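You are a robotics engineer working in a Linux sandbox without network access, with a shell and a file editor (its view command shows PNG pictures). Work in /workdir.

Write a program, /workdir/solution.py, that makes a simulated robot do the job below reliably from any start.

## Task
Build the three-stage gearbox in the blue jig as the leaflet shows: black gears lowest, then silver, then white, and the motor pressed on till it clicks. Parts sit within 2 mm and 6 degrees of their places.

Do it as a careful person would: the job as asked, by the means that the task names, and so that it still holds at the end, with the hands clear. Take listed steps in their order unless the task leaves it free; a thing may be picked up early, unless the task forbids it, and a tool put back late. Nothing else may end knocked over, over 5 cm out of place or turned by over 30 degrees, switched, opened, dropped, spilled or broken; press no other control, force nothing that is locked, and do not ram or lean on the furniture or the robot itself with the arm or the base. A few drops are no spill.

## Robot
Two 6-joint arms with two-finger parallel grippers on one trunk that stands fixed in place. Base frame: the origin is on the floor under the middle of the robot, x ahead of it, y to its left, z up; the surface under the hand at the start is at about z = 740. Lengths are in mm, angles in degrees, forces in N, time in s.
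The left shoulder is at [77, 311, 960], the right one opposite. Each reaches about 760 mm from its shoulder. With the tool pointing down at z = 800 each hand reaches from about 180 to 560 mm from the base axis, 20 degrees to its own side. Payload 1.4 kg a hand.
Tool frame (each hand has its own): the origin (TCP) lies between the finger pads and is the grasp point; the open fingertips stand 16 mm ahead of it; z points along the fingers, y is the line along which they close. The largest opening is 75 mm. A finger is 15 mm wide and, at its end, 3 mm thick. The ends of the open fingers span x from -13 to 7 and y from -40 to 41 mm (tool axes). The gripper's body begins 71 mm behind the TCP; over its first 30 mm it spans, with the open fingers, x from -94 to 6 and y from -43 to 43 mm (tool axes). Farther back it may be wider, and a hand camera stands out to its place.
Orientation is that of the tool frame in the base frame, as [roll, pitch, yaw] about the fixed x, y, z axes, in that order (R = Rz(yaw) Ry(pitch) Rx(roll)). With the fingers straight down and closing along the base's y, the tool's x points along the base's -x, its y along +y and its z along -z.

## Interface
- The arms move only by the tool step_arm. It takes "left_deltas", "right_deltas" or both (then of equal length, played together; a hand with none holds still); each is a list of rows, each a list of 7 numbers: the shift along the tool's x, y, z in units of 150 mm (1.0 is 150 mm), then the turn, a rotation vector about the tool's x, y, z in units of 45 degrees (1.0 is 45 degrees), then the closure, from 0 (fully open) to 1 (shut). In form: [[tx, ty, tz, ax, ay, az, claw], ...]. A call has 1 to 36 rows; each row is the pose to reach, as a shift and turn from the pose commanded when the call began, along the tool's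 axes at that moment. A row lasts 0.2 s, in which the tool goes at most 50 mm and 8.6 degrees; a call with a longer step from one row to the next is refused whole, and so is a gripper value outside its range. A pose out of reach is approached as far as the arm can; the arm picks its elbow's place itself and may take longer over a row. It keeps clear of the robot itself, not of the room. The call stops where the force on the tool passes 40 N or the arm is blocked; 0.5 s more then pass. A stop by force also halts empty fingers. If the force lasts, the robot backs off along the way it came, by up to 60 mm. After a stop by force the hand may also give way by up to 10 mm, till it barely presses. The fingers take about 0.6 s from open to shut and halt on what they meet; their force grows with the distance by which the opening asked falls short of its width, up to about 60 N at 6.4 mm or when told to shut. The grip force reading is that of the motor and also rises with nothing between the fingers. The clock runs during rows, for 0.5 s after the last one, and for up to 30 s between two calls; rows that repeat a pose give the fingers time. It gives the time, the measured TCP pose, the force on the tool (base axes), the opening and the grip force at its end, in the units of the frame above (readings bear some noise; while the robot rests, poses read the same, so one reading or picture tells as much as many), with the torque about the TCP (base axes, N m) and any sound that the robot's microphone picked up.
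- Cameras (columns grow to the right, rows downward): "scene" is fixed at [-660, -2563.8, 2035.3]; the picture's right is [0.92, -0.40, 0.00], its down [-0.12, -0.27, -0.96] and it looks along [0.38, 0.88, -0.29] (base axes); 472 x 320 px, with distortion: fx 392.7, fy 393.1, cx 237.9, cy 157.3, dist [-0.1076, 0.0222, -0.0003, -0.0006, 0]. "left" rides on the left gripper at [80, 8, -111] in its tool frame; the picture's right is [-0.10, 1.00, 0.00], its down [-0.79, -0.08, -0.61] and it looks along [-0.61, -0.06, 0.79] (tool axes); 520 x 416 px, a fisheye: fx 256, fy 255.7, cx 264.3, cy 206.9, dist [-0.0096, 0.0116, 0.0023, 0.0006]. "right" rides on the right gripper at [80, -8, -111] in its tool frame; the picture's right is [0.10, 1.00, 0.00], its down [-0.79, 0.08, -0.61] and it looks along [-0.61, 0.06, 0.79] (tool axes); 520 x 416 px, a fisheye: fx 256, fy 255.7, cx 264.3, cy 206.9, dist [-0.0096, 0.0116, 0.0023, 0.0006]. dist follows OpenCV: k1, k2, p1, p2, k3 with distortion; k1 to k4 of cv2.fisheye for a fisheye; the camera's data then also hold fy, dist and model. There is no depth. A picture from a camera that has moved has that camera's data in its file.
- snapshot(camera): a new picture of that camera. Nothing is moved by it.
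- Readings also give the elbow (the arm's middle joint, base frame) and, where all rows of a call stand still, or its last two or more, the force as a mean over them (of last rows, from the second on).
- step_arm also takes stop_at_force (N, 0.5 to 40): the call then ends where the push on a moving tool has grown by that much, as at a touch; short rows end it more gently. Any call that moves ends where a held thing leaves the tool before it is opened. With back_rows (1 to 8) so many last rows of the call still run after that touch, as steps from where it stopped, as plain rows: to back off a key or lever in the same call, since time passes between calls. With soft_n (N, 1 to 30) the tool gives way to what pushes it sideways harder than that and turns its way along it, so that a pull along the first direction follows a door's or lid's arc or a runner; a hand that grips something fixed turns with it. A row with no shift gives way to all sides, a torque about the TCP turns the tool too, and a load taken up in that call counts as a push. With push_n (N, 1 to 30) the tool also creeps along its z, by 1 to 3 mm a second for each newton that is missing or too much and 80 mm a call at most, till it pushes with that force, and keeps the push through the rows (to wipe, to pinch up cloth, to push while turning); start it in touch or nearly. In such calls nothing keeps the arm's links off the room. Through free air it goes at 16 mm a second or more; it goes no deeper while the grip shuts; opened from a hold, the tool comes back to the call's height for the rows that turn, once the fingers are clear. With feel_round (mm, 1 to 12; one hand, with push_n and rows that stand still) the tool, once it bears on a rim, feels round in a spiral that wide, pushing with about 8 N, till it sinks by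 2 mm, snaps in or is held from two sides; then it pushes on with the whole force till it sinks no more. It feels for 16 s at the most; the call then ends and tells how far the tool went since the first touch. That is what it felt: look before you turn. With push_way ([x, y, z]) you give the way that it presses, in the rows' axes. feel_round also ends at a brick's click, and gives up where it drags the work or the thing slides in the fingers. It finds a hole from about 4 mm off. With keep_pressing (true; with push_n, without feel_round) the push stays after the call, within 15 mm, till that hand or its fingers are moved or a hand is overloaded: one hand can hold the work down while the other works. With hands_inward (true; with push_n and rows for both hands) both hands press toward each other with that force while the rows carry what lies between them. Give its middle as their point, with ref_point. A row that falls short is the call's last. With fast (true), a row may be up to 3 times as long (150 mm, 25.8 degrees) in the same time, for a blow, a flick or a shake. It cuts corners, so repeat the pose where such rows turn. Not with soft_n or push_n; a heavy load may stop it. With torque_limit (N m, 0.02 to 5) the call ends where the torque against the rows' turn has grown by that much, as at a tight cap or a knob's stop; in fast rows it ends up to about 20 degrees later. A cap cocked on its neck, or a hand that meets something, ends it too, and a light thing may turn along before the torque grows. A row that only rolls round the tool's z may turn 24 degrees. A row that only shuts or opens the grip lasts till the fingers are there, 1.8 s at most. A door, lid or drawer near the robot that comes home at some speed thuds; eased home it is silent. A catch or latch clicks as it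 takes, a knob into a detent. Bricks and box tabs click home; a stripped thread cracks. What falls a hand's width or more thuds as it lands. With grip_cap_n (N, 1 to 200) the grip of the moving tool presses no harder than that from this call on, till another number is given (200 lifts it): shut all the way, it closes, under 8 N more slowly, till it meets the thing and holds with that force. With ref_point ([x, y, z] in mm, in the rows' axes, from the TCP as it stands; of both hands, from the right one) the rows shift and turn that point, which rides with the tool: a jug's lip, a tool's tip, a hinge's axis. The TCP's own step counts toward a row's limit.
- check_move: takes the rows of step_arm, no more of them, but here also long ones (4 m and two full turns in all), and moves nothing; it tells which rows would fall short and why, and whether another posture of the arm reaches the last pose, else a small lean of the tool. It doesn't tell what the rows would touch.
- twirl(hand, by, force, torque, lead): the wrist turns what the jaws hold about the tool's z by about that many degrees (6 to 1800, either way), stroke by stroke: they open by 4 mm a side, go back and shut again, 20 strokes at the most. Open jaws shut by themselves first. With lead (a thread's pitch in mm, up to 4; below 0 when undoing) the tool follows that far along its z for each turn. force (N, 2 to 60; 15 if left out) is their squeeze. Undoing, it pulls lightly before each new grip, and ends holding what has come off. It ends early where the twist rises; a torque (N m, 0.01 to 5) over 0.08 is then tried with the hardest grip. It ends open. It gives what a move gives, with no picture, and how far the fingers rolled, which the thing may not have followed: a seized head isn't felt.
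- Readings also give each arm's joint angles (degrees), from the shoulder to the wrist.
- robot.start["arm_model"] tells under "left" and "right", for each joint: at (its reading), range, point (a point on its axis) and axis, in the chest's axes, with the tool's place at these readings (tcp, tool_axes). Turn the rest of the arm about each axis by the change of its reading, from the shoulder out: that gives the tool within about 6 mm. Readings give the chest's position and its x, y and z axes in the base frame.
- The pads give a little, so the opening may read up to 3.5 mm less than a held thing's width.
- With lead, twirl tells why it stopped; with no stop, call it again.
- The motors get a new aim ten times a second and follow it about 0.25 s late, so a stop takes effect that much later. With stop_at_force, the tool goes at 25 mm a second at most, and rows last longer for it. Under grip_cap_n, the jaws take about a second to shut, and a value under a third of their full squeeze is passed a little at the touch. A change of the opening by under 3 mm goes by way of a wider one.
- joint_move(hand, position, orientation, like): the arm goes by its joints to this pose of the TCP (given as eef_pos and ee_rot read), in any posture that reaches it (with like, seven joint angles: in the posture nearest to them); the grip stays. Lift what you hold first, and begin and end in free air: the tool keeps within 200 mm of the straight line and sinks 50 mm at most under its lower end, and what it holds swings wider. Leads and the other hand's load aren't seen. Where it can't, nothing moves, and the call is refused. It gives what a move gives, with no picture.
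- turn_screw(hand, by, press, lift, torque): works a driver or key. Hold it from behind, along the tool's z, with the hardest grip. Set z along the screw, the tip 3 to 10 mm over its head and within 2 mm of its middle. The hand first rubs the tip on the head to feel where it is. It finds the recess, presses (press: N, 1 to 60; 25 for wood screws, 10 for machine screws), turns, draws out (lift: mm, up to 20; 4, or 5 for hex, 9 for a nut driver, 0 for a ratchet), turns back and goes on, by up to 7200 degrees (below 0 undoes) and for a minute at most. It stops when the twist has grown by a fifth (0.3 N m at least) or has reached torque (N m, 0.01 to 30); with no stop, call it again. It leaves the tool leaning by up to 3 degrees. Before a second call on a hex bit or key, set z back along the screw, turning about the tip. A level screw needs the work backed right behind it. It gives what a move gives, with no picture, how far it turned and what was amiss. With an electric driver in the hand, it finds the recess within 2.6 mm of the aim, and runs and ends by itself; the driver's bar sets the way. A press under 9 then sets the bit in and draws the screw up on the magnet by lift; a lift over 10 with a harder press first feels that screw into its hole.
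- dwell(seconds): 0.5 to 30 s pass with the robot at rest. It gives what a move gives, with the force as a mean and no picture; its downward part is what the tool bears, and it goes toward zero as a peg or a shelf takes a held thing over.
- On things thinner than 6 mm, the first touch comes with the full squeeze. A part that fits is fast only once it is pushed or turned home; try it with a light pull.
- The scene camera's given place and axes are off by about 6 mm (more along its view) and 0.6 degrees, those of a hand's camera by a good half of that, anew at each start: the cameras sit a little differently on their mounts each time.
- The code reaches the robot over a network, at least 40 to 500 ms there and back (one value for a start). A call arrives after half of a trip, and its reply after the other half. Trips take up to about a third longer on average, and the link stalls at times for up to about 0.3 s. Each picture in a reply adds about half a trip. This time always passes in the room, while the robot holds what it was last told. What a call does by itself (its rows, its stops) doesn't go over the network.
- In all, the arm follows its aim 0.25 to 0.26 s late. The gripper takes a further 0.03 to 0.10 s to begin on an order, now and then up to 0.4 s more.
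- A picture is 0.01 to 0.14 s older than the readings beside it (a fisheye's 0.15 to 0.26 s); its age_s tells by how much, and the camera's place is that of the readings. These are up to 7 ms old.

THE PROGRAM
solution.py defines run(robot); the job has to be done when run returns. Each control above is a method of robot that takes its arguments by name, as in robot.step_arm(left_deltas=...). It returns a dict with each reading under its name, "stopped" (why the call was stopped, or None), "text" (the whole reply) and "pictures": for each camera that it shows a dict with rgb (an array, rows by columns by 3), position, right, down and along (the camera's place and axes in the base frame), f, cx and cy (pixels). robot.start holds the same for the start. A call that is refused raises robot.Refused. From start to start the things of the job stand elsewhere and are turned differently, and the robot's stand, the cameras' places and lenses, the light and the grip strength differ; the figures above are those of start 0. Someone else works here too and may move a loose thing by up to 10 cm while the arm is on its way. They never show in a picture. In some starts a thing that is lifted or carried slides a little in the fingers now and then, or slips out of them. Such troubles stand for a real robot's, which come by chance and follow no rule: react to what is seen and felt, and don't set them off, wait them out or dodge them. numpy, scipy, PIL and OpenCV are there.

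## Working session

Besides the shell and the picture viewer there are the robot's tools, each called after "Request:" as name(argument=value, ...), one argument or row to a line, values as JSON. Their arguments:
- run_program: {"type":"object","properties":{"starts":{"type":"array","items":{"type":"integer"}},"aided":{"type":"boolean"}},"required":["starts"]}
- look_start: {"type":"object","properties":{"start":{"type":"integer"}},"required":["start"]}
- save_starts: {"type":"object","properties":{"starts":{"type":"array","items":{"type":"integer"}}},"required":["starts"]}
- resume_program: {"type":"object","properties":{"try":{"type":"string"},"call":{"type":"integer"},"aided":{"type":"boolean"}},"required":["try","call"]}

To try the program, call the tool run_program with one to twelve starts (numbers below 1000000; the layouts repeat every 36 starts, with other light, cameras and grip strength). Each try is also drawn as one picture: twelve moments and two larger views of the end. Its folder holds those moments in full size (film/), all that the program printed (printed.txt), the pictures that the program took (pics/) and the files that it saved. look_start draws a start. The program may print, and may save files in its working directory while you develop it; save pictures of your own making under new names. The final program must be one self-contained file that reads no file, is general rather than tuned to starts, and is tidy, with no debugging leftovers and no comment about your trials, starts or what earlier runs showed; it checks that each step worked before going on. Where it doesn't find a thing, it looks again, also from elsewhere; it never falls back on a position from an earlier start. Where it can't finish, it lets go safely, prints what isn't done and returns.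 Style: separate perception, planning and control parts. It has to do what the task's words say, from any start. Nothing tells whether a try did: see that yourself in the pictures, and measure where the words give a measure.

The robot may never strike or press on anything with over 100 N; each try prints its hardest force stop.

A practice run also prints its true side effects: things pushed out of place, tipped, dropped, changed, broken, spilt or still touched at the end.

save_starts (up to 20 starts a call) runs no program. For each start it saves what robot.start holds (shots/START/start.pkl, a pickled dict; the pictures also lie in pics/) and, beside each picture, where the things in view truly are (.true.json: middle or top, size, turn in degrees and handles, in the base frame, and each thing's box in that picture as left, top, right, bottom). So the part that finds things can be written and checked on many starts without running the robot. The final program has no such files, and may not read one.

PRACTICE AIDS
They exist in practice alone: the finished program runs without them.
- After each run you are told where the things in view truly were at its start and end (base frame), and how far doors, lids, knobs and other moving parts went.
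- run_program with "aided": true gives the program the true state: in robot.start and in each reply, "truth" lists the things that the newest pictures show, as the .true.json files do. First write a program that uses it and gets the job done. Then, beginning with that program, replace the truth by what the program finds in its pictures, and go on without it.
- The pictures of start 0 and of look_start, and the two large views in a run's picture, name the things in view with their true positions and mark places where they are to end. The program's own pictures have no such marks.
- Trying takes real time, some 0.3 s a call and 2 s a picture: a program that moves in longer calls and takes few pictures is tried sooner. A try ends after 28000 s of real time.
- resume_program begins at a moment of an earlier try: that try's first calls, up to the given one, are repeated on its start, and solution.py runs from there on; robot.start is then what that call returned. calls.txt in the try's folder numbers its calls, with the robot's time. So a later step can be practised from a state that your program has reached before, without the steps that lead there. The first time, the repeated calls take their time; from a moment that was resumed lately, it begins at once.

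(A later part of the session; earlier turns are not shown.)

```bash
cd /workdir; cat src/00_head.py src/10_solids.py src/11_things.py src/12_chain.py
```

```text
"""Builds the three-stage planetary gearbox in its jig.

The file has five parts:
  models      the shapes of the things and the kinematics of the arms,
  perception  finds things in the hand cameras' pictures and calibrates the arms on them,
  planning    chooses grasps, views and paths that are in reach and clear of everything,
  control     drives the soft arms against their joint friction,
  the job     takes the leaflet's steps in turn and checks each one.

Lengths are in mm and angles in degrees. A pose is a 4x4 matrix; a twist is a shift and a
rotation vector, six numbers. Joint angles are those of class Chain.
"""
import itertools
from dataclasses import dataclass, field

import cv2
import numpy as np

TABLE = 740.0
RAD = np.pi / 180


def shift(x=0.0, y=0.0, z=0.0):
    """Pose(s) that only translate."""
    offset = np.stack(np.broadcast_arrays(x, y, z), -1)
    pose = np.tile(np.eye(4), offset.shape[:-1] + (1, 1))
    pose[..., :3, 3] = offset
    return pose


def turn(axis, degrees):
    """Pose(s) that only rotate, about 'x', 'y' or 'z'."""
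    angle = np.asarray(degrees, float) * RAD
    i, j = {'x': (1, 2), 'y': (2, 0), 'z': (0, 1)}[axis]
    pose = np.tile(np.eye(4), angle.shape + (1, 1))
    pose[..., i, i] = pose[..., j, j] = np.cos(angle)
    pose[..., j, i] = np.sin(angle)
    pose[..., i, j] = -np.sin(angle)
    return pose


def inverse(pose):
    return np.linalg.inv(pose)


def apply(pose, points):
    """Points moved by a pose."""
    return np.asarray(points, float) @ pose[:3, :3].T + pose[:3, 3]


def nudged(pose, twist):
    """The pose shifted by a twist and turned by it about its own origin."""
    out = pose.copy()
    out[:3, :3] = cv2.Rodrigues(np.asarray(twist[3:], float) * RAD)[0] @ pose[:3, :3]
    out[:3, 3] += twist[:3]
    return out


def difference(pose, origin):
    """The twist that nudges origin into pose."""
    rotation = pose[:3, :3] @ origin[:3, :3].T
    skew = (rotation - rotation.T)[[2, 0, 1], [1, 2, 0]] / 2
    cosine = (np.trace(rotation) - 1) / 2
    vector = skew if cosine > 0.9999 else cv2.Rodrigues(rotation)[0].ravel()
    return np.r_[pose[:3, 3] - origin[:3, 3], vector / RAD]


def carried(lever):
    """The matrix that restates a twist about a point that lies at lever from its origin."""
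    matrix = np.eye(6)
    matrix[:3, 3:] = np.cross(np.eye(3), lever).T * RAD
    return matrix


def turned(pose):
    """The matrix that restates a twist given in a pose's axes in the axes around it."""
    return np.kron(np.eye(2), pose[:3, :3])


def wrap(degrees, period=360.0):
    return (degrees + period / 2) % period - period / 2


def length(vectors):
    return np.linalg.norm(vectors, axis=-1)


def heading(vector):
    return np.arctan2(vector[..., 1], vector[..., 0]) / RAD


def tilt_of(pose):
    """How far the z axis leans from the vertical."""
    return np.arccos(np.clip(pose[..., 2, 2], -1, 1)) / RAD


# ================================================================ models

def clip_rays(planes, eye, rays):
    """Where rays from the eye enter and leave the convex body normal . point <= offset."""
    along = rays @ planes[:, :3].T
    along[abs(along) < 1e-9] = 1e-9
    at = (planes[:, 3] - planes[:, :3] @ eye) / along
    return np.where(along < 0, at, 0).max(1), np.where(along > 0, at, np.inf).min(1)


def box_planes(low, high):
    return np.c_[np.vstack([-np.eye(3), np.eye(3)]), np.r_[-np.asarray(low), high]]


@dataclass
class Tube:
    """An upright hollow cylinder. Its faint edges, named as in outline(), are not looked for."""
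    material: str
    inner: float
    outer: float
    bottom: float
    top: float
    x: float = 0.0
    y: float = 0.0
    faint: tuple = ()

    def cast(self, eye, rays, shrink=0.0):
        """How far along each ray it is met; infinite for a miss."""
        origin, flat = eye[:2] - (self.x, self.y), rays[:, :2]
        a, b = (flat * flat).sum(1) + 1e-12, flat @ origin

        def crossings(radius):
            root = np.sqrt(np.maximum(b * b - a * (origin @ origin - radius ** 2), 0))
            return (-b - root) / a, (-b + root) / a

        rise = np.where(abs(rays[:, 2]) < 1e-9, 1e-9, rays[:, 2])
        low, high = (self.bottom + shrink - eye[2]) / rise, (self.top - shrink - eye[2]) / rise
        enter, leave = crossings(self.outer - shrink)
        enter = np.maximum(np.maximum(enter, np.minimum(low, high)), 0)
        leave = np.minimum(leave, np.maximum(low, high))
        if self.inner:
            first, last = crossings(self.inner + shrink)
            enter = np.where((enter > first) & (enter < last), last, enter)
        return np.where(enter < leave, enter, np.inf)

    def distance(self, points):
        radius = np.hypot(points[..., 0] - self.x, points[..., 1] - self.y)
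        side = np.maximum(radius - self.outer, self.inner - radius if self.inner else -np.inf)
        end = np.maximum(points[..., 2] - self.top, self.bottom - points[..., 2])
        return np.hypot(np.maximum(side, 0), np.maximum(end, 0)) + np.minimum(np.maximum(side, end), 0)

    def outline(self, eye, step):
        """Points on the rims and flanks, their tangents, and the points moved off the end faces."""
        for name, radius, z, beyond in (('top', self.outer, self.top, .3), ('foot', self.outer, self.bottom, -.3),
                                        ('mouth', self.inner, self.top, .3), ('floor', self.inner, self.bottom, -.3)):
            if radius and name not in self.faint:
                angle = np.linspace(0, 2 * np.pi, max(8, int(2 * np.pi * radius / step)), endpoint=False)
                c, s = np.cos(angle), np.sin(angle)
                points = np.c_[self.x + radius * c, self.y + radius * s, np.full(len(c), z)]
                yield points, np.c_[-s, c, 0 * c], points + (0, 0, -beyond)
        away = np.hypot(eye[0] - self.x, eye[1] - self.y)
        z = np.arange(self.bottom + step / 2, self.top - step / 4, step)
        if away > self.outer and 'flank' not in self.faint:
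            for side in (-1, 1):
                angle = np.arctan2(eye[1] - self.y, eye[0] - self.x) + side * np.arccos(self.outer / away)
                points = np.c_[0 * z + self.x + self.outer * np.cos(angle), 0 * z + self.y + self.outer * np.sin(angle), z]
                yield points, np.c_[0 * z, 0 * z, 0 * z + 1], points


@dataclass
class Box:
    """An upright block, with the methods of Tube."""
    material: str
    half_x: float
    half_y: float
    bottom: float
    top: float
    x: float = 0.0
    y: float = 0.0
    faint: tuple = ()

    def corners(self):
        return (np.array([self.x - self.half_x, self.y - self.half_y, self.bottom]),
                np.array([self.x + self.half_x, self.y + self.half_y, self.top]))

    def cast(self, eye, rays, shrink=0.0):
        low, high = self.corners()
        enter, leave = clip_rays(box_planes(low + shrink, high - shrink), eye, rays)
        return np.where(enter < leave, enter, np.inf)

    def distance(self, points):
        low, high = self.corners()
        out = np.maximum(low - points, points - high)
        return length(np.maximum(out, 0)) + np.minimum(out.max(-1), 0)

    def outline(self, eye, step):
        low, high = self.corners()
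        for name, z, beyond in (('top', self.top, .3), ('foot', self.bottom, -.3)):
            for axis, side in itertools.product((0, 1), (low, high)):
                if name not in self.faint:
                    along = np.arange(low[axis] + 4, high[axis] - 4, 1.5 * step)
                    points = np.tile([*side[:2], z], (len(along), 1))
                    points[:, axis] = along
                    yield points, np.tile(np.eye(3)[axis], (len(along), 1)), points + (0, 0, -beyond)


class Solid:
    """A rigid shape made of tubes and boxes, standing on z = 0."""

    def __init__(self, *pieces):
        self.pieces = pieces
        self.height = max(p.top for p in pieces)
        self.radius = max(np.hypot(p.x, p.y) + p.outer if isinstance(p, Tube)
                          else length(abs(np.array(p.corners())[:, :2]).max(0)) for p in pieces)
        self.middle = np.array([0, 0, self.height / 2])
        self.extent = np.hypot(self.radius, self.height / 2)

    def cast(self, eye, rays, shrink=0.0):
        """How far along each ray the shape is met, and on which piece."""
        hits = np.array([p.cast(eye, rays, shrink) for p in self.pieces])
        return hits.min(0), hits.argmin(0)

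    def distance(self, points):
        return np.min([p.distance(points) for p in self.pieces], 0)

    def outline(self, eye, step):
        """Points and tangents of the edges that are seen from the eye."""
        points, tangents, probes = map(np.vstack, zip(*(e for p in self.pieces for e in p.outline(eye, step))))
        seen = (self.distance(probes) > -0.1) & (self.cast(eye, points - eye, 0.12)[0] > 1)
        return points[seen], tangents[seen]


EAR, PIN_CIRCLE, PIN_LENGTH, DOWEL_LENGTH = 34.5, 16.0, 9.5, 5.5
PIN_ANGLES = (0.0, 120.0, 240.0)
ALL_FAINT = ('top', 'foot', 'mouth', 'floor', 'flank')


def ears(material, bottom, top, dowel='steel', faint=()):
    """The two ears of a housing part, along x, with their dowels."""
    pieces = [Tube(material, 0, 6.1, bottom, top, x, faint=faint) for x in (-EAR, EAR)]
    return pieces + [Tube(dowel, 0, 2, top, top + DOWEL_LENGTH, x, faint=ALL_FAINT) for x in (-EAR, EAR) if dowel]


def pinned_disc(top):
    """The disc of the spindle or a carrier, with its three pins."""
    pins = [Tube('pin', 0, 1.8, top, top + PIN_LENGTH - 1, *turn('z', a)[:2, 0] * PIN_CIRCLE, faint=('foot',))
            for a in PIN_ANGLES]
    return [Tube('steel', 0, 21.5, top - 4, top, faint=('foot', 'flank')), *pins]


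@dataclass(eq=False)
class Kind:
    """A sort of thing. Its shape repeats every period degrees about its axis (0: it is round)."""
    name: str
    shape: Solid
    period: float
    count: int = 1


def planet(colour):
    return Kind(f'{colour} planet', Solid(Tube(colour, 2.5, 8.2, 0, 9.6, faint=('floor',))), 0, 3)


def ring(colour, height, dowel):
    return Kind(f'{colour} ring', Solid(Tube(colour, 23.3, 29, 0, height), *ears(colour, 0, height, dowel)), 180)


JIG = Kind('jig', Solid(Tube('blue', 21.6, 29, 8, 47, faint=('floor',)), *ears('blue', 8, 47),
                        Box('grey', 63, 49, 0, 8, faint=('foot',))), 180)
KIT_PLATE = Kind('kit plate', Solid(
    Box('cream', 137.5, 101.2, 0, 6, faint=('foot',)),
    Tube('cream', 5.4, 11, 6, 35.6, -87, 48.6, ('foot', 'floor', 'flank')),
    Tube('cream', 8.9, 17.3, 6, 14, 61, -50.8, ('foot', 'floor', 'flank')),
    Tube('cream', 16, 20, 6, 11, -61, -51.5, ALL_FAINT),
    *[Tube('cream', 8, 12, 6, 9, x, 48, ALL_FAINT) for x in (0, 87)],
    *[Tube('steel', 0, 5, 6, 7.5, x, y, ALL_FAINT) for x in (-131.5, 131.5) for y in (-95.3, 95.3)]), 360)
TRAY = Kind('tray', Solid(Box('blue', 100, 80, 0, 4, faint=ALL_FAINT),
                          *[Box('blue', 1.5, 80, 4, 12, x, 0, ('foot',)) for x in (-98.5, 98.5)],
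                          *[Box('blue', 100, 1.5, 4, 12, 0, y, ('foot',)) for y in (-78.5, 78.5)]), 180)
LEAFLET = Kind('leaflet', Solid(*[Box('paper', 6, 210, 15 * k, 15 * k + 22, 11 * k - 91, 0, ALL_FAINT) for k in range(17)]), 360)

COVER = Kind('cover', Solid(Tube('silver', 13, 29, 25, 33, faint=('foot', 'floor', 'flank')),
                            Tube('silver', 13, 18, 22, 25, faint=ALL_FAINT),
                            Tube('silver', 6, 14.8, 0, 25, faint=('top', 'mouth', 'floor')),
                            *ears('silver', 25, 33, faint=('foot', 'flank'))), 180)
BEARING = Kind('bearing', Solid(Tube('steel', 11, 13, 0, 8, faint=('mouth', 'floor')),
                                Tube('red', 7.3, 11, 0, 8, faint=('foot', 'floor', 'flank')),
                                Tube('steel', 5, 7.3, 0, 8, faint=ALL_FAINT)), 0)
SPINDLE = Kind('spindle', Solid(*pinned_disc(50.5), Tube('shaft', 0, 5, 0, 46.5, faint=('top', 'foot'))), 120)
CARRIER = Kind('carrier', Solid(*pinned_disc(14.2), Tube('shaft', 0, 7.8, 0, 10.2, faint=ALL_FAINT)), 120, 2)
MOTOR = Kind('motor', Solid(Tube('black', 0, 29, 9.5, 14.5, faint=('foot', 'flank')),
                            Tube('olive', 0, 18.2, 14.5, 62, faint=('top', 'foot')),
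                            Tube('black', 0, 18.3, 62, 72, faint=('foot',)),
                            Tube('steel', 0, 6.1, 72, 75, faint=('foot', 'flank')),
                            Tube('shaft', 0, 7.8, 0, 9.5, faint=ALL_FAINT),
                            *ears('black', 9.5, 14.5, None, ('foot', 'flank'))), 180)
PLANETS = [planet(colour) for colour in ('black', 'silver', 'white')]
RINGS = [ring('black', 17.3, 'steel'), ring('silver', 14.4, 'steel'), ring('white', 15.4, 'white')]
PARTS = [COVER, BEARING, SPINDLE, CARRIER, MOTOR, *PLANETS, *RINGS]


@dataclass(eq=False)
class Thing:
    """Something on the bench or in a hand. Its place is in the base frame, or in the tool
    frame of the arm whose Sensor is its holder."""
    kind: Kind
    place: np.ndarray
    holder: object = None

    @property
    def pose(self):
        return self.holder.present_tool() @ self.place if self.holder else self.place

    def middle(self):
        return apply(self.pose, self.kind.shape.middle)

    def correct(self, twist):
        self.place = nudged(self.place, twist)

    def terms(self, point):
        """Its twist about a point with the errors that the Belief holds, as (member, Jacobian) pairs."""
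        own, holder = carried(point - self.pose[:3, 3]), self.holder
        if not holder:
            return [(self, own)]
        return [(self, own @ turned(holder.present_tool())), (holder, holder.tool_jacobian(holder.q, holder.play, point))]


class Gripper:
    """The shape of a hand in its tool frame."""
    TIP = 16.0
    WIDEST = 75.0

    @classmethod
    def hides(cls, eye, rays, opening, margin=1.5):
        """How far along each ray from the hand's own camera the hand is met; infinite for a miss."""
        bodies = [box_planes((-97, -85, -200), (7, 85, -68))]
        for side in (-1, 1):
            bodies.append(np.array([[1, 0, 0, 7], [0, 0, 1, cls.TIP], [-.64, 0, .77, 14.2], [0, 0, -1, 70],
                                    [0, -side, 0, -opening / 2], [0, .93 * side, .37, .93 * (opening / 2 + 2) + 5.9]]))
        hits = [clip_rays(planes + (0, 0, 0, margin), eye, rays) for planes in bodies]
        return np.min([np.where(enter < leave, enter, np.inf) for enter, leave in hits], 0)


class Chain:
    """One arm's kinematics, from the robot's own description of it.

    The six angles are the swing, the upper arm's lean from the vertical, the bend of the elbow,
    the wrist's pitch and yaw, and the tool's roll; they mean the same for both arms.
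    """
    JOINTS = [0, 1, 3, 4, 5, 6]
    AXES = 'zyyyxz'

    def __init__(self, model, chest):
        points = np.array(model['point'])[self.JOINTS] + chest
        axes = np.array(model['axis'])[self.JOINTS]
        tool = shift(*(model['tcp'] + chest))
        tool[:3, :3] = np.array(model['tool_axes']).T
        wrist = points[5] + tool[:3, 2] * ((points[4] - points[5]) @ tool[:3, 2])
        self.base = np.r_[points[0, :2], points[1, 2]]
        self.shoulder = length(points[1] - self.base)
        self.upper, self.fore = length(points[2:4] - points[1:3])
        self.link = length(np.cross(wrist - points[3], axes[3]))
        self.offset = tool[:3, :3].T @ (tool[:3, 3] - wrist)
        self.links = [shift(*self.base), shift(x=self.shoulder), shift(z=self.upper),
                      shift(z=self.fore), shift(z=self.link), np.eye(4)]
        angles = self.solve(tool)
        self.sign = np.sign((self.axes(angles)[0] * axes).sum(1))
        self.zero = np.array(model['at'])[self.JOINTS] - self.sign * angles
        ends = self.sign * (np.array(model['range'])[self.JOINTS].T - self.zero)
        self.low, self.high = ends.min(0), ends.max(0)

    def angles(self, reading):
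        return self.sign * (np.array(reading)[self.JOINTS] - self.zero)

    def frames(self, q):
        """The poses of the six links and of the tool, for one or many sets of angles."""
        out = [np.eye(4)]
        for j, (link, axis) in enumerate(zip(self.links, self.AXES)):
            out.append(out[-1] @ link @ turn(axis, np.asarray(q)[..., j]))
        return out[1:] + [out[-1] @ shift(*self.offset)]

    def tool(self, q):
        return self.frames(q)[-1]

    def axes(self, q):
        """The direction of each joint's axis, and a point on it."""
        frames = self.frames(q)[:6]
        return (np.array([f[:3, 'xyz'.index(a)] for f, a in zip(frames, self.AXES)]),
                np.array([f[:3, 3] for f in frames]))

    def jacobian(self, q, point):
        """The twist about a point for one degree of each joint."""
        axes, origins = self.axes(q)
        return np.vstack([np.cross(axes, point - origins).T * RAD, axes.T])

    def solve(self, tool):
        """The angles for tool pose(s), elbow up. Out of reach the elbow's bend is negative."""
        wrist = tool[..., :3, 3] - tool[..., :3, :3] @ self.offset - self.base
        swing = heading(wrist)
        local = turn('z', -swing)[..., :3, :3] @ tool[..., :3, :3]
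        pitch = np.arctan2(local[..., 0, 2], local[..., 2, 2]) % (2 * np.pi)
        out = length(wrist[..., :2]) - self.shoulder - self.link * np.sin(pitch)
        up = wrist[..., 2] - self.link * np.cos(pitch)
        cosine = (out ** 2 + up ** 2 - self.upper ** 2 - self.fore ** 2) / (2 * self.upper * self.fore)
        bend = np.arccos(np.clip(cosine, -1, 1))
        lean = np.arctan2(out, up) - np.arctan2(self.fore * np.sin(bend), self.upper + self.fore * np.cos(bend))
        yaw = -np.arcsin(np.clip(local[..., 1, 2], -1, 1))
        roll = np.arctan2(local[..., 1, 0], local[..., 1, 1])
        bend_or_lack = bend - np.sqrt(2 * np.maximum(cosine - 1, 0))
        return np.stack([swing * RAD, lean, bend_or_lack, pitch - lean - bend, yaw, roll], -1) / RAD

    def margin(self, q):
        """How far the angles are from the nearest limit, a straight elbow counted as one."""
        return np.minimum(np.minimum(q - self.low, self.high - q).min(-1), q[..., 2] - 4)
```

```bash
cd /workdir; cat src/20_picture.py src/21_belief.py src/22_edges.py
```

```text
# ================================================================ perception

class Picture:
    """A picture of a hand camera, with the state of its arm."""

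    def __init__(self, data, sensor, play, opening):
        self.rgb = data['rgb'].astype(np.float32)
        self.focal = np.array([data['f'], data['fy']])
        self.centre = np.array([data['cx'], data['cy']])
        self.lens = np.r_[np.array(data['dist'])[3::-1], 1]
        self.sensor, self.play, self.opening = sensor, play.copy(), opening
        self.q = sensor.chain.solve(self.stated_pose(data) @ inverse(sensor.mount))
        red, green, blue = cv2.split(self.rgb)
        self.contrast = np.dstack([green - (red + blue) / 2, 0.6 * (blue - red), 0.117 * (red + green + blue)])
        self.place()

    @staticmethod
    def stated_pose(data):
        pose = shift(*data['position'])
        u, _, v = np.linalg.svd(np.array([data['right'], data['down'], data['along']]).T)
        pose[:3, :3] = u @ v
        return pose

    def place(self):
        """Takes the camera's pose from the arm's present calibration."""
        self.tool = self.sensor.tool(self.q, self.play)
        self.pose = self.tool @ self.sensor.true_mount()
        self.eye = self.pose[:3, 3]

    def project(self, points):
        local = (points - self.eye) @ self.pose[:3, :3]
        radius = length(local[..., :2]) + 1e-9
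        angle = np.arctan2(radius, local[..., 2])
        return self.centre + self.focal * local[..., :2] * (angle * np.polyval(self.lens, angle ** 2) / radius)[..., None]

    def rays(self, pixels):
        flat = (pixels - self.centre) / self.focal
        angle = radius = length(flat) + 1e-9
        for _ in range(4):
            angle = radius / np.polyval(self.lens, angle ** 2)
        return np.concatenate([flat * (np.sin(angle) / radius)[..., None], np.cos(angle)[..., None]], -1) @ self.pose[:3, :3].T

    def at_height(self, pixels, z):
        """The points at a height that the pixels show."""
        rays = self.rays(pixels)
        return self.eye + rays * ((z - self.eye[2]) / np.minimum(rays[..., 2], -1e-3))[..., None]

    def shows(self, points, margin=1.5):
        """Whether points lie in the picture and are not hidden by the hand."""
        pixels = self.project(points)
        inside = ((pixels > 3) & (pixels < np.array(self.rgb.shape[1::-1]) - 4)).all(1) & (length(pixels - self.centre) < 270)
        to_tool = inverse(self.tool)
        eye = apply(to_tool, self.eye)
        return inside & (Gripper.hides(eye, apply(to_tool, points) - eye, self.opening, margin) > 1)

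    def cast(self, thing, rays, shrink=0.0):
        """How far along each ray a thing is met, and on which of its pieces."""
        return thing.kind.shape.cast(apply(inverse(thing.pose), self.eye), rays @ thing.pose[:3, :3], shrink)

    def pixel_size(self, point):
        return length(point - self.eye) / self.focal[0]


class Belief:
    """A Kalman filter over the errors of the arms' calibrations and of the things' poses.

    Each member owns a block of the state and takes up its corrections through correct().
    """

    def __init__(self):
        self.blocks = {}
        self.covariance = np.zeros((0, 0))

    def reset(self, member, covariance):
        """Starts a member's block anew, unrelated to all others."""
        if member not in self.blocks:
            self.blocks[member] = len(self.covariance) + np.arange(len(covariance))
            self.covariance = np.pad(self.covariance, (0, len(covariance)))
        block = self.blocks[member]
        self.covariance[block] = self.covariance[:, block] = 0
        self.covariance[np.ix_(block, block)] = covariance

    def derive(self, member, rows, noise):
        """Replaces a member's block by a linear function of the state, plus noise."""
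        block, shared = self.blocks[member], rows @ self.covariance
        self.covariance[block], self.covariance[:, block] = shared, shared.T
        self.covariance[np.ix_(block, block)] = shared @ rows.T + noise

    def fade(self, member, part, keep, variance):
        """Lets a part of a block decay toward its resting variance."""
        block = self.blocks[member][part]
        self.covariance[block] *= keep[:, None]
        self.covariance[:, block] *= keep
        self.covariance[block, block] += (1 - keep ** 2) * variance

    def rows(self, *terms):
        """A measurement's Jacobian, from (member, Jacobian on its block) pairs."""
        rows = np.zeros((len(terms[0][1]), len(self.covariance)))
        for member, jacobian in terms:
            rows[:, self.blocks[member]] += jacobian
        return rows

    def spread(self, rows):
        return rows @ self.covariance @ rows.T

    def update(self, rows, residual, noise):
        shared = self.covariance @ rows.T
        gain = np.linalg.solve(rows @ shared + noise, shared.T).T
        self.covariance -= gain @ shared.T
        self.covariance = (self.covariance + self.covariance.T) / 2
        correction = gain @ residual
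        for member, block in self.blocks.items():
            member.correct(correction[block])


class Sensor:
    """Where an arm's tool and camera truly are, given the angles that its motors read.

    A joint's true angle differs by an offset, a gain, its sag under the hand's weight, the play
    of its gears and a small drift that changes as the arm moves. The arm's foot and the
    camera's mount are a little out of place too. The errors nearly cancel in the position of
    the tool in the middle of the work space, where the arm was calibrated.
    """
    FOOT, MOUNT, JOINTS, PLAY, DRIFT = slice(0, 6), slice(6, 12), slice(12, 42), slice(30, 36), slice(36, 42)
    SPREAD = np.r_[[15] * 3, .3, .45, .01, 3, 2.5, 3.3, [.25] * 3, .35, .7, .5, 2.4, 1.5, 2.2, [.1] * 6,
                   .01, .1, .15, .35, .3, .3, [.04] * 6, .06, .05, .04, .08, .06, .1]
    USUAL = np.r_[0, 0, 0, .15, -.9, np.zeros(8), .75, -.1, 1, np.zeros(9), .08, -.1, .35, .65, 0,
                  -.17, -.08, -.02, -.07, -.08, -.13, np.zeros(6)]
    MID_POSTURE = np.array([0, 30, 70, 60, 0, 0])
    HAND_WEIGHT_AT = (-44, 0, -130)

    def __init__(self, chain, q, picture, belief):
        self.chain, self.belief = chain, belief
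        self.mount = inverse(chain.tool(q)) @ Picture.stated_pose(picture)
        self.values = self.USUAL.copy()
        self.q, self.play = q, np.zeros(6)
        belief.reset(self, np.diag(self.SPREAD ** 2))
        middle = shift(chain.base[0] + 320, chain.base[1], TABLE + 60) @ turn('y', 180)
        q = chain.solve(middle)
        belief.update(belief.rows((self, self.tool_jacobian(q, self.play, middle[:3, 3])[:3])),
                      (middle - self.tool(q, self.play))[:3, 3] + (0.3, 0.8, -1.5), np.diag([1.5, 2.5, 2.5]) ** 2)

    def correct(self, change):
        self.values += change

    def moved_to(self, q, play):
        travel = abs(q - self.q) + 3 * abs(play - self.play)
        keep = np.exp(-travel / 12 - length(travel) / 60)
        self.belief.fade(self, self.DRIFT, keep, self.SPREAD[self.DRIFT] ** 2)
        self.values[self.DRIFT] *= keep
        self.q, self.play = q, play

    def terms(self, q, play):
        """The change of each true angle with each of the joints' error values."""
        lever = -self.chain.jacobian(q, apply(self.chain.tool(q), self.HAND_WEIGHT_AT))[2] / RAD / 100
        return np.hstack([np.diag(t) for t in (np.ones(6), (q - self.MID_POSTURE) / 50, lever, play, np.ones(6))])

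    def foot(self):
        return nudged(shift(*self.chain.base), self.values[self.FOOT]) @ shift(*-self.chain.base)

    def true_mount(self):
        return nudged(self.mount, self.values[self.MOUNT])

    def tool(self, q, play):
        return self.foot() @ self.chain.tool(q + self.terms(q, play) @ self.values[self.JOINTS])

    def present_tool(self):
        return self.tool(self.q, self.play)

    def solve(self, tool, play=np.zeros(6)):
        """The motor angles that bring the tool truly to a pose."""
        q = true = self.chain.solve(inverse(self.foot()) @ tool)
        for _ in range(2):
            q = true - self.terms(q, play) @ self.values[self.JOINTS]
        return q

    def tool_jacobian(self, q, play, point):
        """The tool's twist about a point with each error value."""
        terms, foot = self.terms(q, play), self.foot()
        joints = self.chain.jacobian(q + terms @ self.values[self.JOINTS], apply(inverse(foot), point))
        return np.hstack([carried(point - apply(foot, self.chain.base)), np.zeros((6, 6)), turned(foot) @ joints @ terms])

    def camera_jacobian(self, picture, point):
        """The camera's twist about a point with each error value."""
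        jacobian = self.tool_jacobian(picture.q, picture.play, point)
        jacobian[:, self.MOUNT] = carried(point - picture.eye) @ turned(picture.tool)
        return jacobian


def visible_edges(picture, thing, others):
    """Points on a thing's edges that the picture shows: their pixels, their normals there, and
    how far each moves along its normal with a twist of the thing."""
    shape = thing.kind.shape
    step = max(1.8 * picture.pixel_size(thing.pose[:3, 3]), shape.radius / 40)
    points, tangents = shape.outline(apply(inverse(thing.pose), picture.eye), step)
    points, tangents = apply(thing.pose, points), tangents @ thing.pose[:3, :3].T
    seen = picture.shows(points)
    for other in others:
        seen &= picture.cast(other, points - picture.eye, 0.3)[0] > 1
    points, tangents = points[seen], tangents[seen]
    pixels = picture.project(points)
    slopes = picture.project(points[:, None] + 0.1 * np.eye(3)) - pixels[:, None]
    along = np.einsum('ni,nij->nj', tangents, slopes)
    normals = along[:, ::-1] * (1, -1) / (length(along)[:, None] + 1e-9)
    motion = np.einsum('nij,nj->ni', slopes, normals) * 10
    return pixels, normals, np.c_[motion, np.cross(points - thing.pose[:3, 3], motion) * RAD]


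def nearest_edges(picture, pixels, normals, spread):
    """The offset along each normal of the best edge within about spread pixels, and its strength."""
    offsets = np.arange(-2.5 * spread - 2, 2.5 * spread + 2.01, 0.5)
    line = pixels[:, None] + offsets[:, None] * normals[:, None]
    beside = normals[:, None, ::-1] * (1, -1)
    profile = sum(cv2.remap(picture.contrast, (line + k * beside).astype(np.float32), None, cv2.INTER_CUBIC,
                            borderMode=cv2.BORDER_REPLICATE) for k in (-1, 0, 1))
    slope = length(profile[:, 4:] - profile[:, :-4]) / 6
    before, middle, after = slope[:, :-2], slope[:, 1:-1], slope[:, 2:]
    score = middle * ((middle >= before) & (middle > after)) * np.exp(-0.5 * (offsets[3:-3] / spread) ** 2)
    best = np.arange(len(pixels)), score.argmax(1)
    fraction = (before[best] - after[best]) / (2 * (before[best] - 2 * middle[best] + after[best]) - 1e-9)
    return offsets[3:-3][best[1]] + 0.5 * np.clip(fraction, -1, 1), middle[best] * (score[best] > 0)


def coarse_twist(picture, thing, others, prior):
    """The likely twist that shifts the thing's outline onto the picture's strongest edges."""
    middle = apply(thing.pose, thing.kind.shape.middle)
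    slopes = (picture.project(middle + np.eye(3)) - picture.project(middle)).T @ carried(middle - thing.pose[:3, 3])[:3]
    spread = slopes @ prior @ slopes.T + np.eye(2)
    reach = int(min(3 * np.sqrt(spread.diagonal().max()), 40))
    pixels, normals, _ = visible_edges(picture, thing, others)
    if reach < 5 or len(pixels) < 8:
        return np.zeros(6)
    every = len(pixels) // 150 + 1
    pixels, normals = pixels[::every], normals[::every].astype(np.float32)
    shifts = np.mgrid[-reach:reach + 1, -reach:reach + 1].reshape(2, -1).T
    where = (pixels + shifts[:, None]).astype(np.float32)
    smooth = cv2.GaussianBlur(picture.contrast, (0, 0), 0.8)
    slope = sum(cv2.remap(cv2.Sobel(smooth, -1, 1 - k, k), where, None, cv2.INTER_NEAREST) * normals[:, k, None] for k in (0, 1))
    score = np.sqrt(np.minimum(length(slope), 100)).mean(1) * (1 - 0.012 * (shifts @ inverse(spread) * shifts).sum(1))
    return prior @ slopes.T @ inverse(spread) @ shifts[score.argmax()]


@dataclass
class Fit:
    """What a picture tells of a thing's twist, relative to the camera, from its expected pose."""
    pose: np.ndarray
    measured: np.ndarray = None
    noise: np.ndarray = None
    support: float = 0.0
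    count: int = 0
    surprise: float = np.inf
    accepted: bool = False


def fit_edges(picture, thing, prior, others=()):
    """Fits a thing's outline to a picture; prior is the covariance of its twist."""
    twist = coarse_twist(picture, thing, others, prior)
    prior_weight = inverse(prior)
    for spread in (3, 2, 1.5, 1.2, 1, 1):
        pixels, normals, jacobian = visible_edges(picture, Thing(thing.kind, nudged(thing.pose, twist)), others)
        if len(pixels) < 12:
            return Fit(thing.pose)
        spread = min(spread, 1 + 2 * np.sqrt((jacobian @ prior * jacobian).sum(1).mean()))
        offsets, strength = nearest_edges(picture, pixels, normals, spread)
        wanted = offsets + jacobian @ twist
        for _ in range(3):
            miss = wanted - jacobian @ twist
            weight = np.minimum(strength / 6, 1) / (1 + (miss / (0.45 * spread)) ** 2) / 0.6 ** 2
            information, pull = jacobian.T * weight @ jacobian, jacobian.T * weight @ wanted
            twist = np.linalg.solve(information + prior_weight, pull)
    pose = nudged(thing.pose, twist)
    ray = apply(pose, thing.kind.shape.middle) - picture.eye
    bias = np.diag([.12 ** 2] * 3 + [(8 / thing.kind.shape.radius) ** 2] * 3)
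    bias[:3, :3] += np.outer(ray, ray) * (0.15 / thing.kind.shape.radius) ** 2
    noise = inverse(information + 1e-5 * np.eye(6))
    measured = noise @ (pull + 1e-5 * twist)
    return Fit(pose, measured, noise + bias, np.mean((abs(miss) < 0.8) * np.minimum(strength / 3, 1)), len(pixels),
               measured @ np.linalg.solve(prior + noise + bias, measured))
```

```bash
cd /workdir; cat src/24_bench.py src/30_space.py src/40_arm.py
```

```text
class Bench:
    """The things that are known, kept up to date together with the arms' calibrations."""
    UPRIGHT = np.array([6, 6, .3, .1, .1, 5])
    SLACK = np.diag([.2 ** 2] * 3 + [.05 ** 2] * 3)

    def __init__(self):
        self.belief = Belief()
        self.things = []

    def add(self, kind, pose, spread=UPRIGHT):
        thing = Thing(kind, pose)
        self.things.append(thing)
        self.belief.reset(thing, np.diag(np.square(spread)))
        return thing

    def loosen(self, thing, spread):
        """Allows for a thing's having moved by about that twist."""
        self.belief.derive(thing, self.belief.rows((thing, np.eye(6))), np.diag(np.square(spread)))

    def around(self, thing, reach=70):
        return [other for other in self.things if other is not thing and
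                length(other.middle() - thing.middle()) < other.kind.shape.extent + thing.kind.shape.extent + reach]

    def observe(self, picture, thing, least_support=0.45):
        """Fits a thing to a picture and, if it is there, learns from that. Returns the fit."""
        picture.place()
        origin = thing.pose[:3, 3]
        rows = self.belief.rows(*thing.terms(origin), (picture.sensor, -picture.sensor.camera_jacobian(picture, origin)))
        fit = fit_edges(picture, thing, self.belief.spread(rows) + self.SLACK, self.around(thing))
        fit.accepted = fit.support > least_support and fit.surprise < 40
        if fit.accepted:
            self.belief.update(rows, fit.measured, fit.noise)
            picture.place()
        return fit

    def take(self, thing, sensor):
        """The fingers have closed on a thing: they centre it and square its axis to their pads."""
        tool, origin = sensor.present_tool(), thing.pose[:3, 3]
        rows = self.belief.rows(*thing.terms(origin), (sensor, -sensor.tool_jacobian(sensor.q, sensor.play, origin)))
        rows = turned(tool).T @ rows
        rows[[1, 3, 5]] = 0
        place = inverse(tool) @ thing.pose
        axis = place[:3, 2]
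        place = nudged(place, np.r_[0, -place[1, 3], 0, np.cross(axis, axis * (1, 0, 1)) / RAD])
        thing.place, thing.holder = place, sensor
        level = np.cross((0, 1, 0), tool[2, :3])
        noise = np.diag([.15, .15, .15, .5, 1, .5]) ** 2
        noise[:3, :3] += 2 ** 2 * np.outer(level, level)
        noise[3:, 3:] += 4 ** 2 * np.outer(axis, axis)
        self.belief.derive(thing, rows, noise)

    def put(self, thing, base, offset, spread):
        """A thing lies at an offset from another one, give or take the spread."""
        thing.place, thing.holder = base.pose @ offset, None
        self.belief.derive(thing, self.belief.rows(*base.terms(thing.place[:3, 3])), np.diag(np.square(spread)))


# ================================================================ planning

def hand_balls(opening):
    """The hand as balls in the tool frame: rows of x, y, z and radius."""
    balls = []
    for z in (15.5, 12.5, 9, 5, 0, -6, -13, -21, -30, -40):
        far, thick = max(-3 - 1.2 * (Gripper.TIP - z), -66), 3 + 0.42 * (Gripper.TIP - z)
        radius = min(0.5 + 0.15 * (Gripper.TIP - z), thick / 2)
        for x in np.linspace(far + radius, 7 - radius, int((7 - far) / (2.5 + 1.3 * radius)) + 2):
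            for y in {radius, thick - radius}:
                balls += [(x, side * (opening / 2 + y), z, radius) for side in (-1, 1)]
    half = max(45, opening / 2 + 42)
    balls += [(x, y, z, 14) for x in (-85, -60, -35, -8) for y in np.linspace(14 - half, half - 14, 6) for z in (-54, -80)]
    balls += [(-44, 0, z, 42) for z in (-110, -140, -170)]
    return np.array(balls + [(82, y, -115, 16) for y in (-8, 8)] + [(x, 0, -125, 14) for x in (15, 40, 60)])


def arm_balls(chain, q):
    """The links from the shoulder to the wrist as balls in the base frame, for many postures."""
    frames = chain.frames(q)
    joints = [f[..., :3, 3] for f in frames[1:5]]
    centres = [a + (b - a) * t for a, b in zip(joints, joints[1:]) for t in (0, .25, .5, .75)] + [joints[-1]]
    centres = np.stack(centres, -2)
    return np.concatenate([centres, np.full(centres.shape[:-1] + (1,), 48.0)], -1)


def placed(balls, poses):
    """Balls moved by each of many poses."""
    centres = np.einsum('nij,mj->nmi', poses[:, :3, :3], balls[:, :3]) + poses[:, None, :3, 3]
    return np.concatenate([centres, np.broadcast_to(balls[:, 3:], centres.shape[:2] + (1,))], -1)


def clearance(balls, things, limit=30.0):
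    """The least distance of each set of balls from the things, looked for up to a limit."""
    gap = np.full(balls.shape[:-1], limit)
    for thing in things:
        shape, pose = thing.kind.shape, thing.pose
        near = length(balls[..., :3] - apply(pose, shape.middle)) - balls[..., 3] < shape.extent + limit
        if near.any():
            close = balls[near]
            gap[near] = np.minimum(gap[near], shape.distance(apply(inverse(pose), close[:, :3])) - close[:, 3])
    return gap.min(-1)


def hand_pose(chain, azimuth, radius, z, pitch, roll=0.0):
    """A tool pose in the arm's own polar terms; pitch leans the fingers outward."""
    return shift(*chain.base[:2]) @ turn('z', azimuth) @ shift(radius, 0, z) @ turn('y', 180 - pitch) @ turn('z', -roll)


def grasp_pose(angle, pitch, lowest):
    """The tool's pose in a part's frame: closing level across its axis, the fingertips reaching
    down to lowest."""
    pitch = np.asarray(pitch, float)
    beside = 4.5 * np.clip(1 - pitch / 50, 0, 1)
    return turn('z', angle) @ shift(-beside, 0, lowest) @ turn('y', 180 - pitch) @ shift(-7, 0, -Gripper.TIP)


# ================================================================ control

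class Arm:
    """Drives one arm. Its joints stop short of their command by their friction, so each
    command leads by the lag that the joint has shown in that direction."""
    ROW_SHIFT, ROW_TURN, MOST_ROWS = 46.0, 8.0, 36
    FRICTION = np.array([.37, 1.25, .8, .65, .55, .5])
    SCATTER = np.array([.16, .2, .35, .09, .09, .15])
    LEAST_STEP = np.array([.15, .3, .5, .12, .12, .15])

    def __init__(self, robot, name, belief):
        self.robot, self.name = robot, name
        self.side = 1 if name == 'left' else -1
        self.chain = Chain(robot.start['arm_model'][name], np.round(robot.start['chest position']))
        self.command = self.q = self.chain.angles(robot.start['arm_model'][name]['at'])
        self.sensor = Sensor(self.chain, self.q, robot.start['pictures'][name], belief)
        self.lag = np.array([-self.FRICTION, self.FRICTION])
        self.play = np.zeros(6)
        self.asked_opening = Gripper.WIDEST
        self.read(robot.start)

    def read(self, reply):
        """Takes the angles from a reply, sharpened by the finer reading of the tool's pose."""
        self.reply = reply
        self.opening = reply[self.name + '_gripper_width']
        q = self.chain.angles(reply[self.name + '_joint angles'])
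        roll, pitch, yaw = reply[self.name + '_ee_rot']
        tool = shift(*reply[self.name + '_eef_pos']) @ turn('z', yaw) @ turn('y', pitch) @ turn('x', roll)
        weights = np.array([.4] * 3 + [.7] * 3)
        jacobian = self.chain.jacobian(q, tool[:3, 3]) * weights[:, None]
        error = difference(tool, self.chain.tool(q)) * weights
        q = q + np.linalg.solve(jacobian.T @ jacobian + np.eye(6), jacobian.T @ error)
        pulled = np.clip(1.5 * (self.command - q - self.lag.mean(0)) / self.FRICTION, -1, 1)
        self.play = np.where(abs(q - self.q) > 0.15, pulled, self.play)
        self.q = q
        self.sensor.moved_to(q, self.play)

    def tool(self):
        """Where the tool truly is."""
        return self.sensor.tool(self.q, self.play)

    def picture(self):
        data = self.robot.snapshot(camera=self.name)['pictures'][self.name]
        return Picture(data, self.sensor, self.play, self.opening)

    def rows_needed(self, start, end):
        poses = self.chain.tool(np.linspace(start, end, 5))
        steps = np.array([difference(b, a) for a, b in zip(poses, poses[1:])])
        return 4 * max(length(steps[:, :3]).max() / self.ROW_SHIFT, length(steps[:, 3:]).max() / self.ROW_TURN)

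    def send(self, commands, **options):
        """Plays joint commands, one a row, with more rows between those that lie far apart."""
        rows = [self.command]
        for command in commands:
            count = max(1, int(np.ceil(self.rows_needed(rows[-1], command))))
            rows += list(np.linspace(rows[-1], command, count + 1)[1:])
        closure = float(np.clip(1 - self.asked_opening / Gripper.WIDEST, 0, 1))
        for first in range(1, len(rows), self.MOST_ROWS):
            part = np.array(rows[first:first + self.MOST_ROWS])
            poses = inverse(self.chain.tool(self.command)) @ self.chain.tool(part)
            deltas = [[*map(float, difference(p, np.eye(4)) / np.repeat([150, 45], 3)), closure] for p in poses]
            reply = self.robot.step_arm(**{self.name + '_deltas': deltas}, **options)
            self.command = part[-1]
            self.read(reply)

    def follow(self, path, rest=1):
        """Goes through a list of joint angles, one a row, with the friction made up for."""
        commands, previous = [], self.q
        lead, travel = self.command - self.q, np.zeros(6)
        for q in path:
            step = q - previous
            travel = np.where(step * travel < 0, 0, travel) + step
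            new_lead = np.where(abs(travel) > 0.1, np.where(travel > 0, self.lag[1], self.lag[0]), lead)
            if not commands:
                commands.append(self.q + new_lead)
            commands.append(q + new_lead)
            lead, previous = new_lead, q
        self.send(commands + commands[-1:] * rest)
        shown = self.command - self.q
        for direction, moved in enumerate((travel < -1.5, travel > 1.5)):
            self.lag[direction] += 0.25 * moved * np.clip(shown - self.lag[direction], -0.5, 0.5)

    def move(self, *waypoints, speed=0.9, rest=1):
        """Goes through joint waypoints, gently at the start and at the end."""
        points = np.array([self.q, *waypoints])
        marks = np.cumsum([0] + [self.rows_needed(a, b) + 1e-6 for a, b in zip(points, points[1:])])
        ramp = 3
        count = max(2, int(np.ceil(marks[-1] / speed + ramp - 1)))
        pace = np.minimum(np.minimum(np.arange(count) + 1, (count - np.arange(count) - .5)), ramp)
        progress = np.cumsum(pace) / pace.sum() * marks[-1]
        self.follow(np.array([np.interp(progress, marks, joint) for joint in points.T]).T, rest)

    def aim(self, tool):
        """The motor angles for a true pose of the tool, approached from here."""
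        travel = self.sensor.solve(tool, self.play) - self.q
        return self.sensor.solve(tool, np.where(abs(travel) > 0.15, np.sign(travel), self.play))

    def glide(self, goal, speed=0.5, rest=1):
        """Takes the tool to a pose along a straight line."""
        tool = self.tool()
        twist = difference(goal, tool)
        count = int(length(twist[:3]) / 15) + 1
        self.move(*[self.aim(nudged(tool, twist * (k + 1) / count)) for k in range(count)], speed=speed, rest=rest)

    def error(self, goal, point):
        """The twist about a point that would take the tool to a pose."""
        tool = self.tool()
        return carried(point - tool[:3, 3]) @ difference(goal, tool)

    def settle(self, goal, point, weights, tolerance, tries=5):
        """Brings the tool close to a pose, moving only the joints whose small steps are worth
        their scatter. The weights turn a twist about the point into a distance."""
        for _ in range(tries):
            error = weights * self.error(goal, point)
            jacobian = weights[:, None] * self.chain.jacobian(self.q, point)
            scatter = (self.SCATTER * length(jacobian.T)) ** 2
            options = [(error @ error, np.zeros(6))]
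            for moving in map(np.array, list(itertools.product((False, True), repeat=6))[1:]):
                step = np.zeros(6)
                step[moving] = np.linalg.lstsq(jacobian[:, moving], error, rcond=None)[0]
                step[moving] = np.sign(step[moving]) * np.maximum(abs(step[moving]), self.LEAST_STEP[moving])
                options.append((length(error - jacobian @ step) ** 2 + scatter[moving].sum(), step))
            step = min(options, key=lambda option: option[0])[1]
            if length(error) < tolerance or not step.any():
                break
            play = np.where(step, np.sign(step), self.play)
            self.follow([self.q + step - (play - self.play) * self.sensor.values[Sensor.PLAY]])
        return length(weights * self.error(goal, point))

    def grip(self, opening, rows=3):
        self.asked_opening = float(np.clip(opening, 0, Gripper.WIDEST))
        self.send([self.command] * rows)
```

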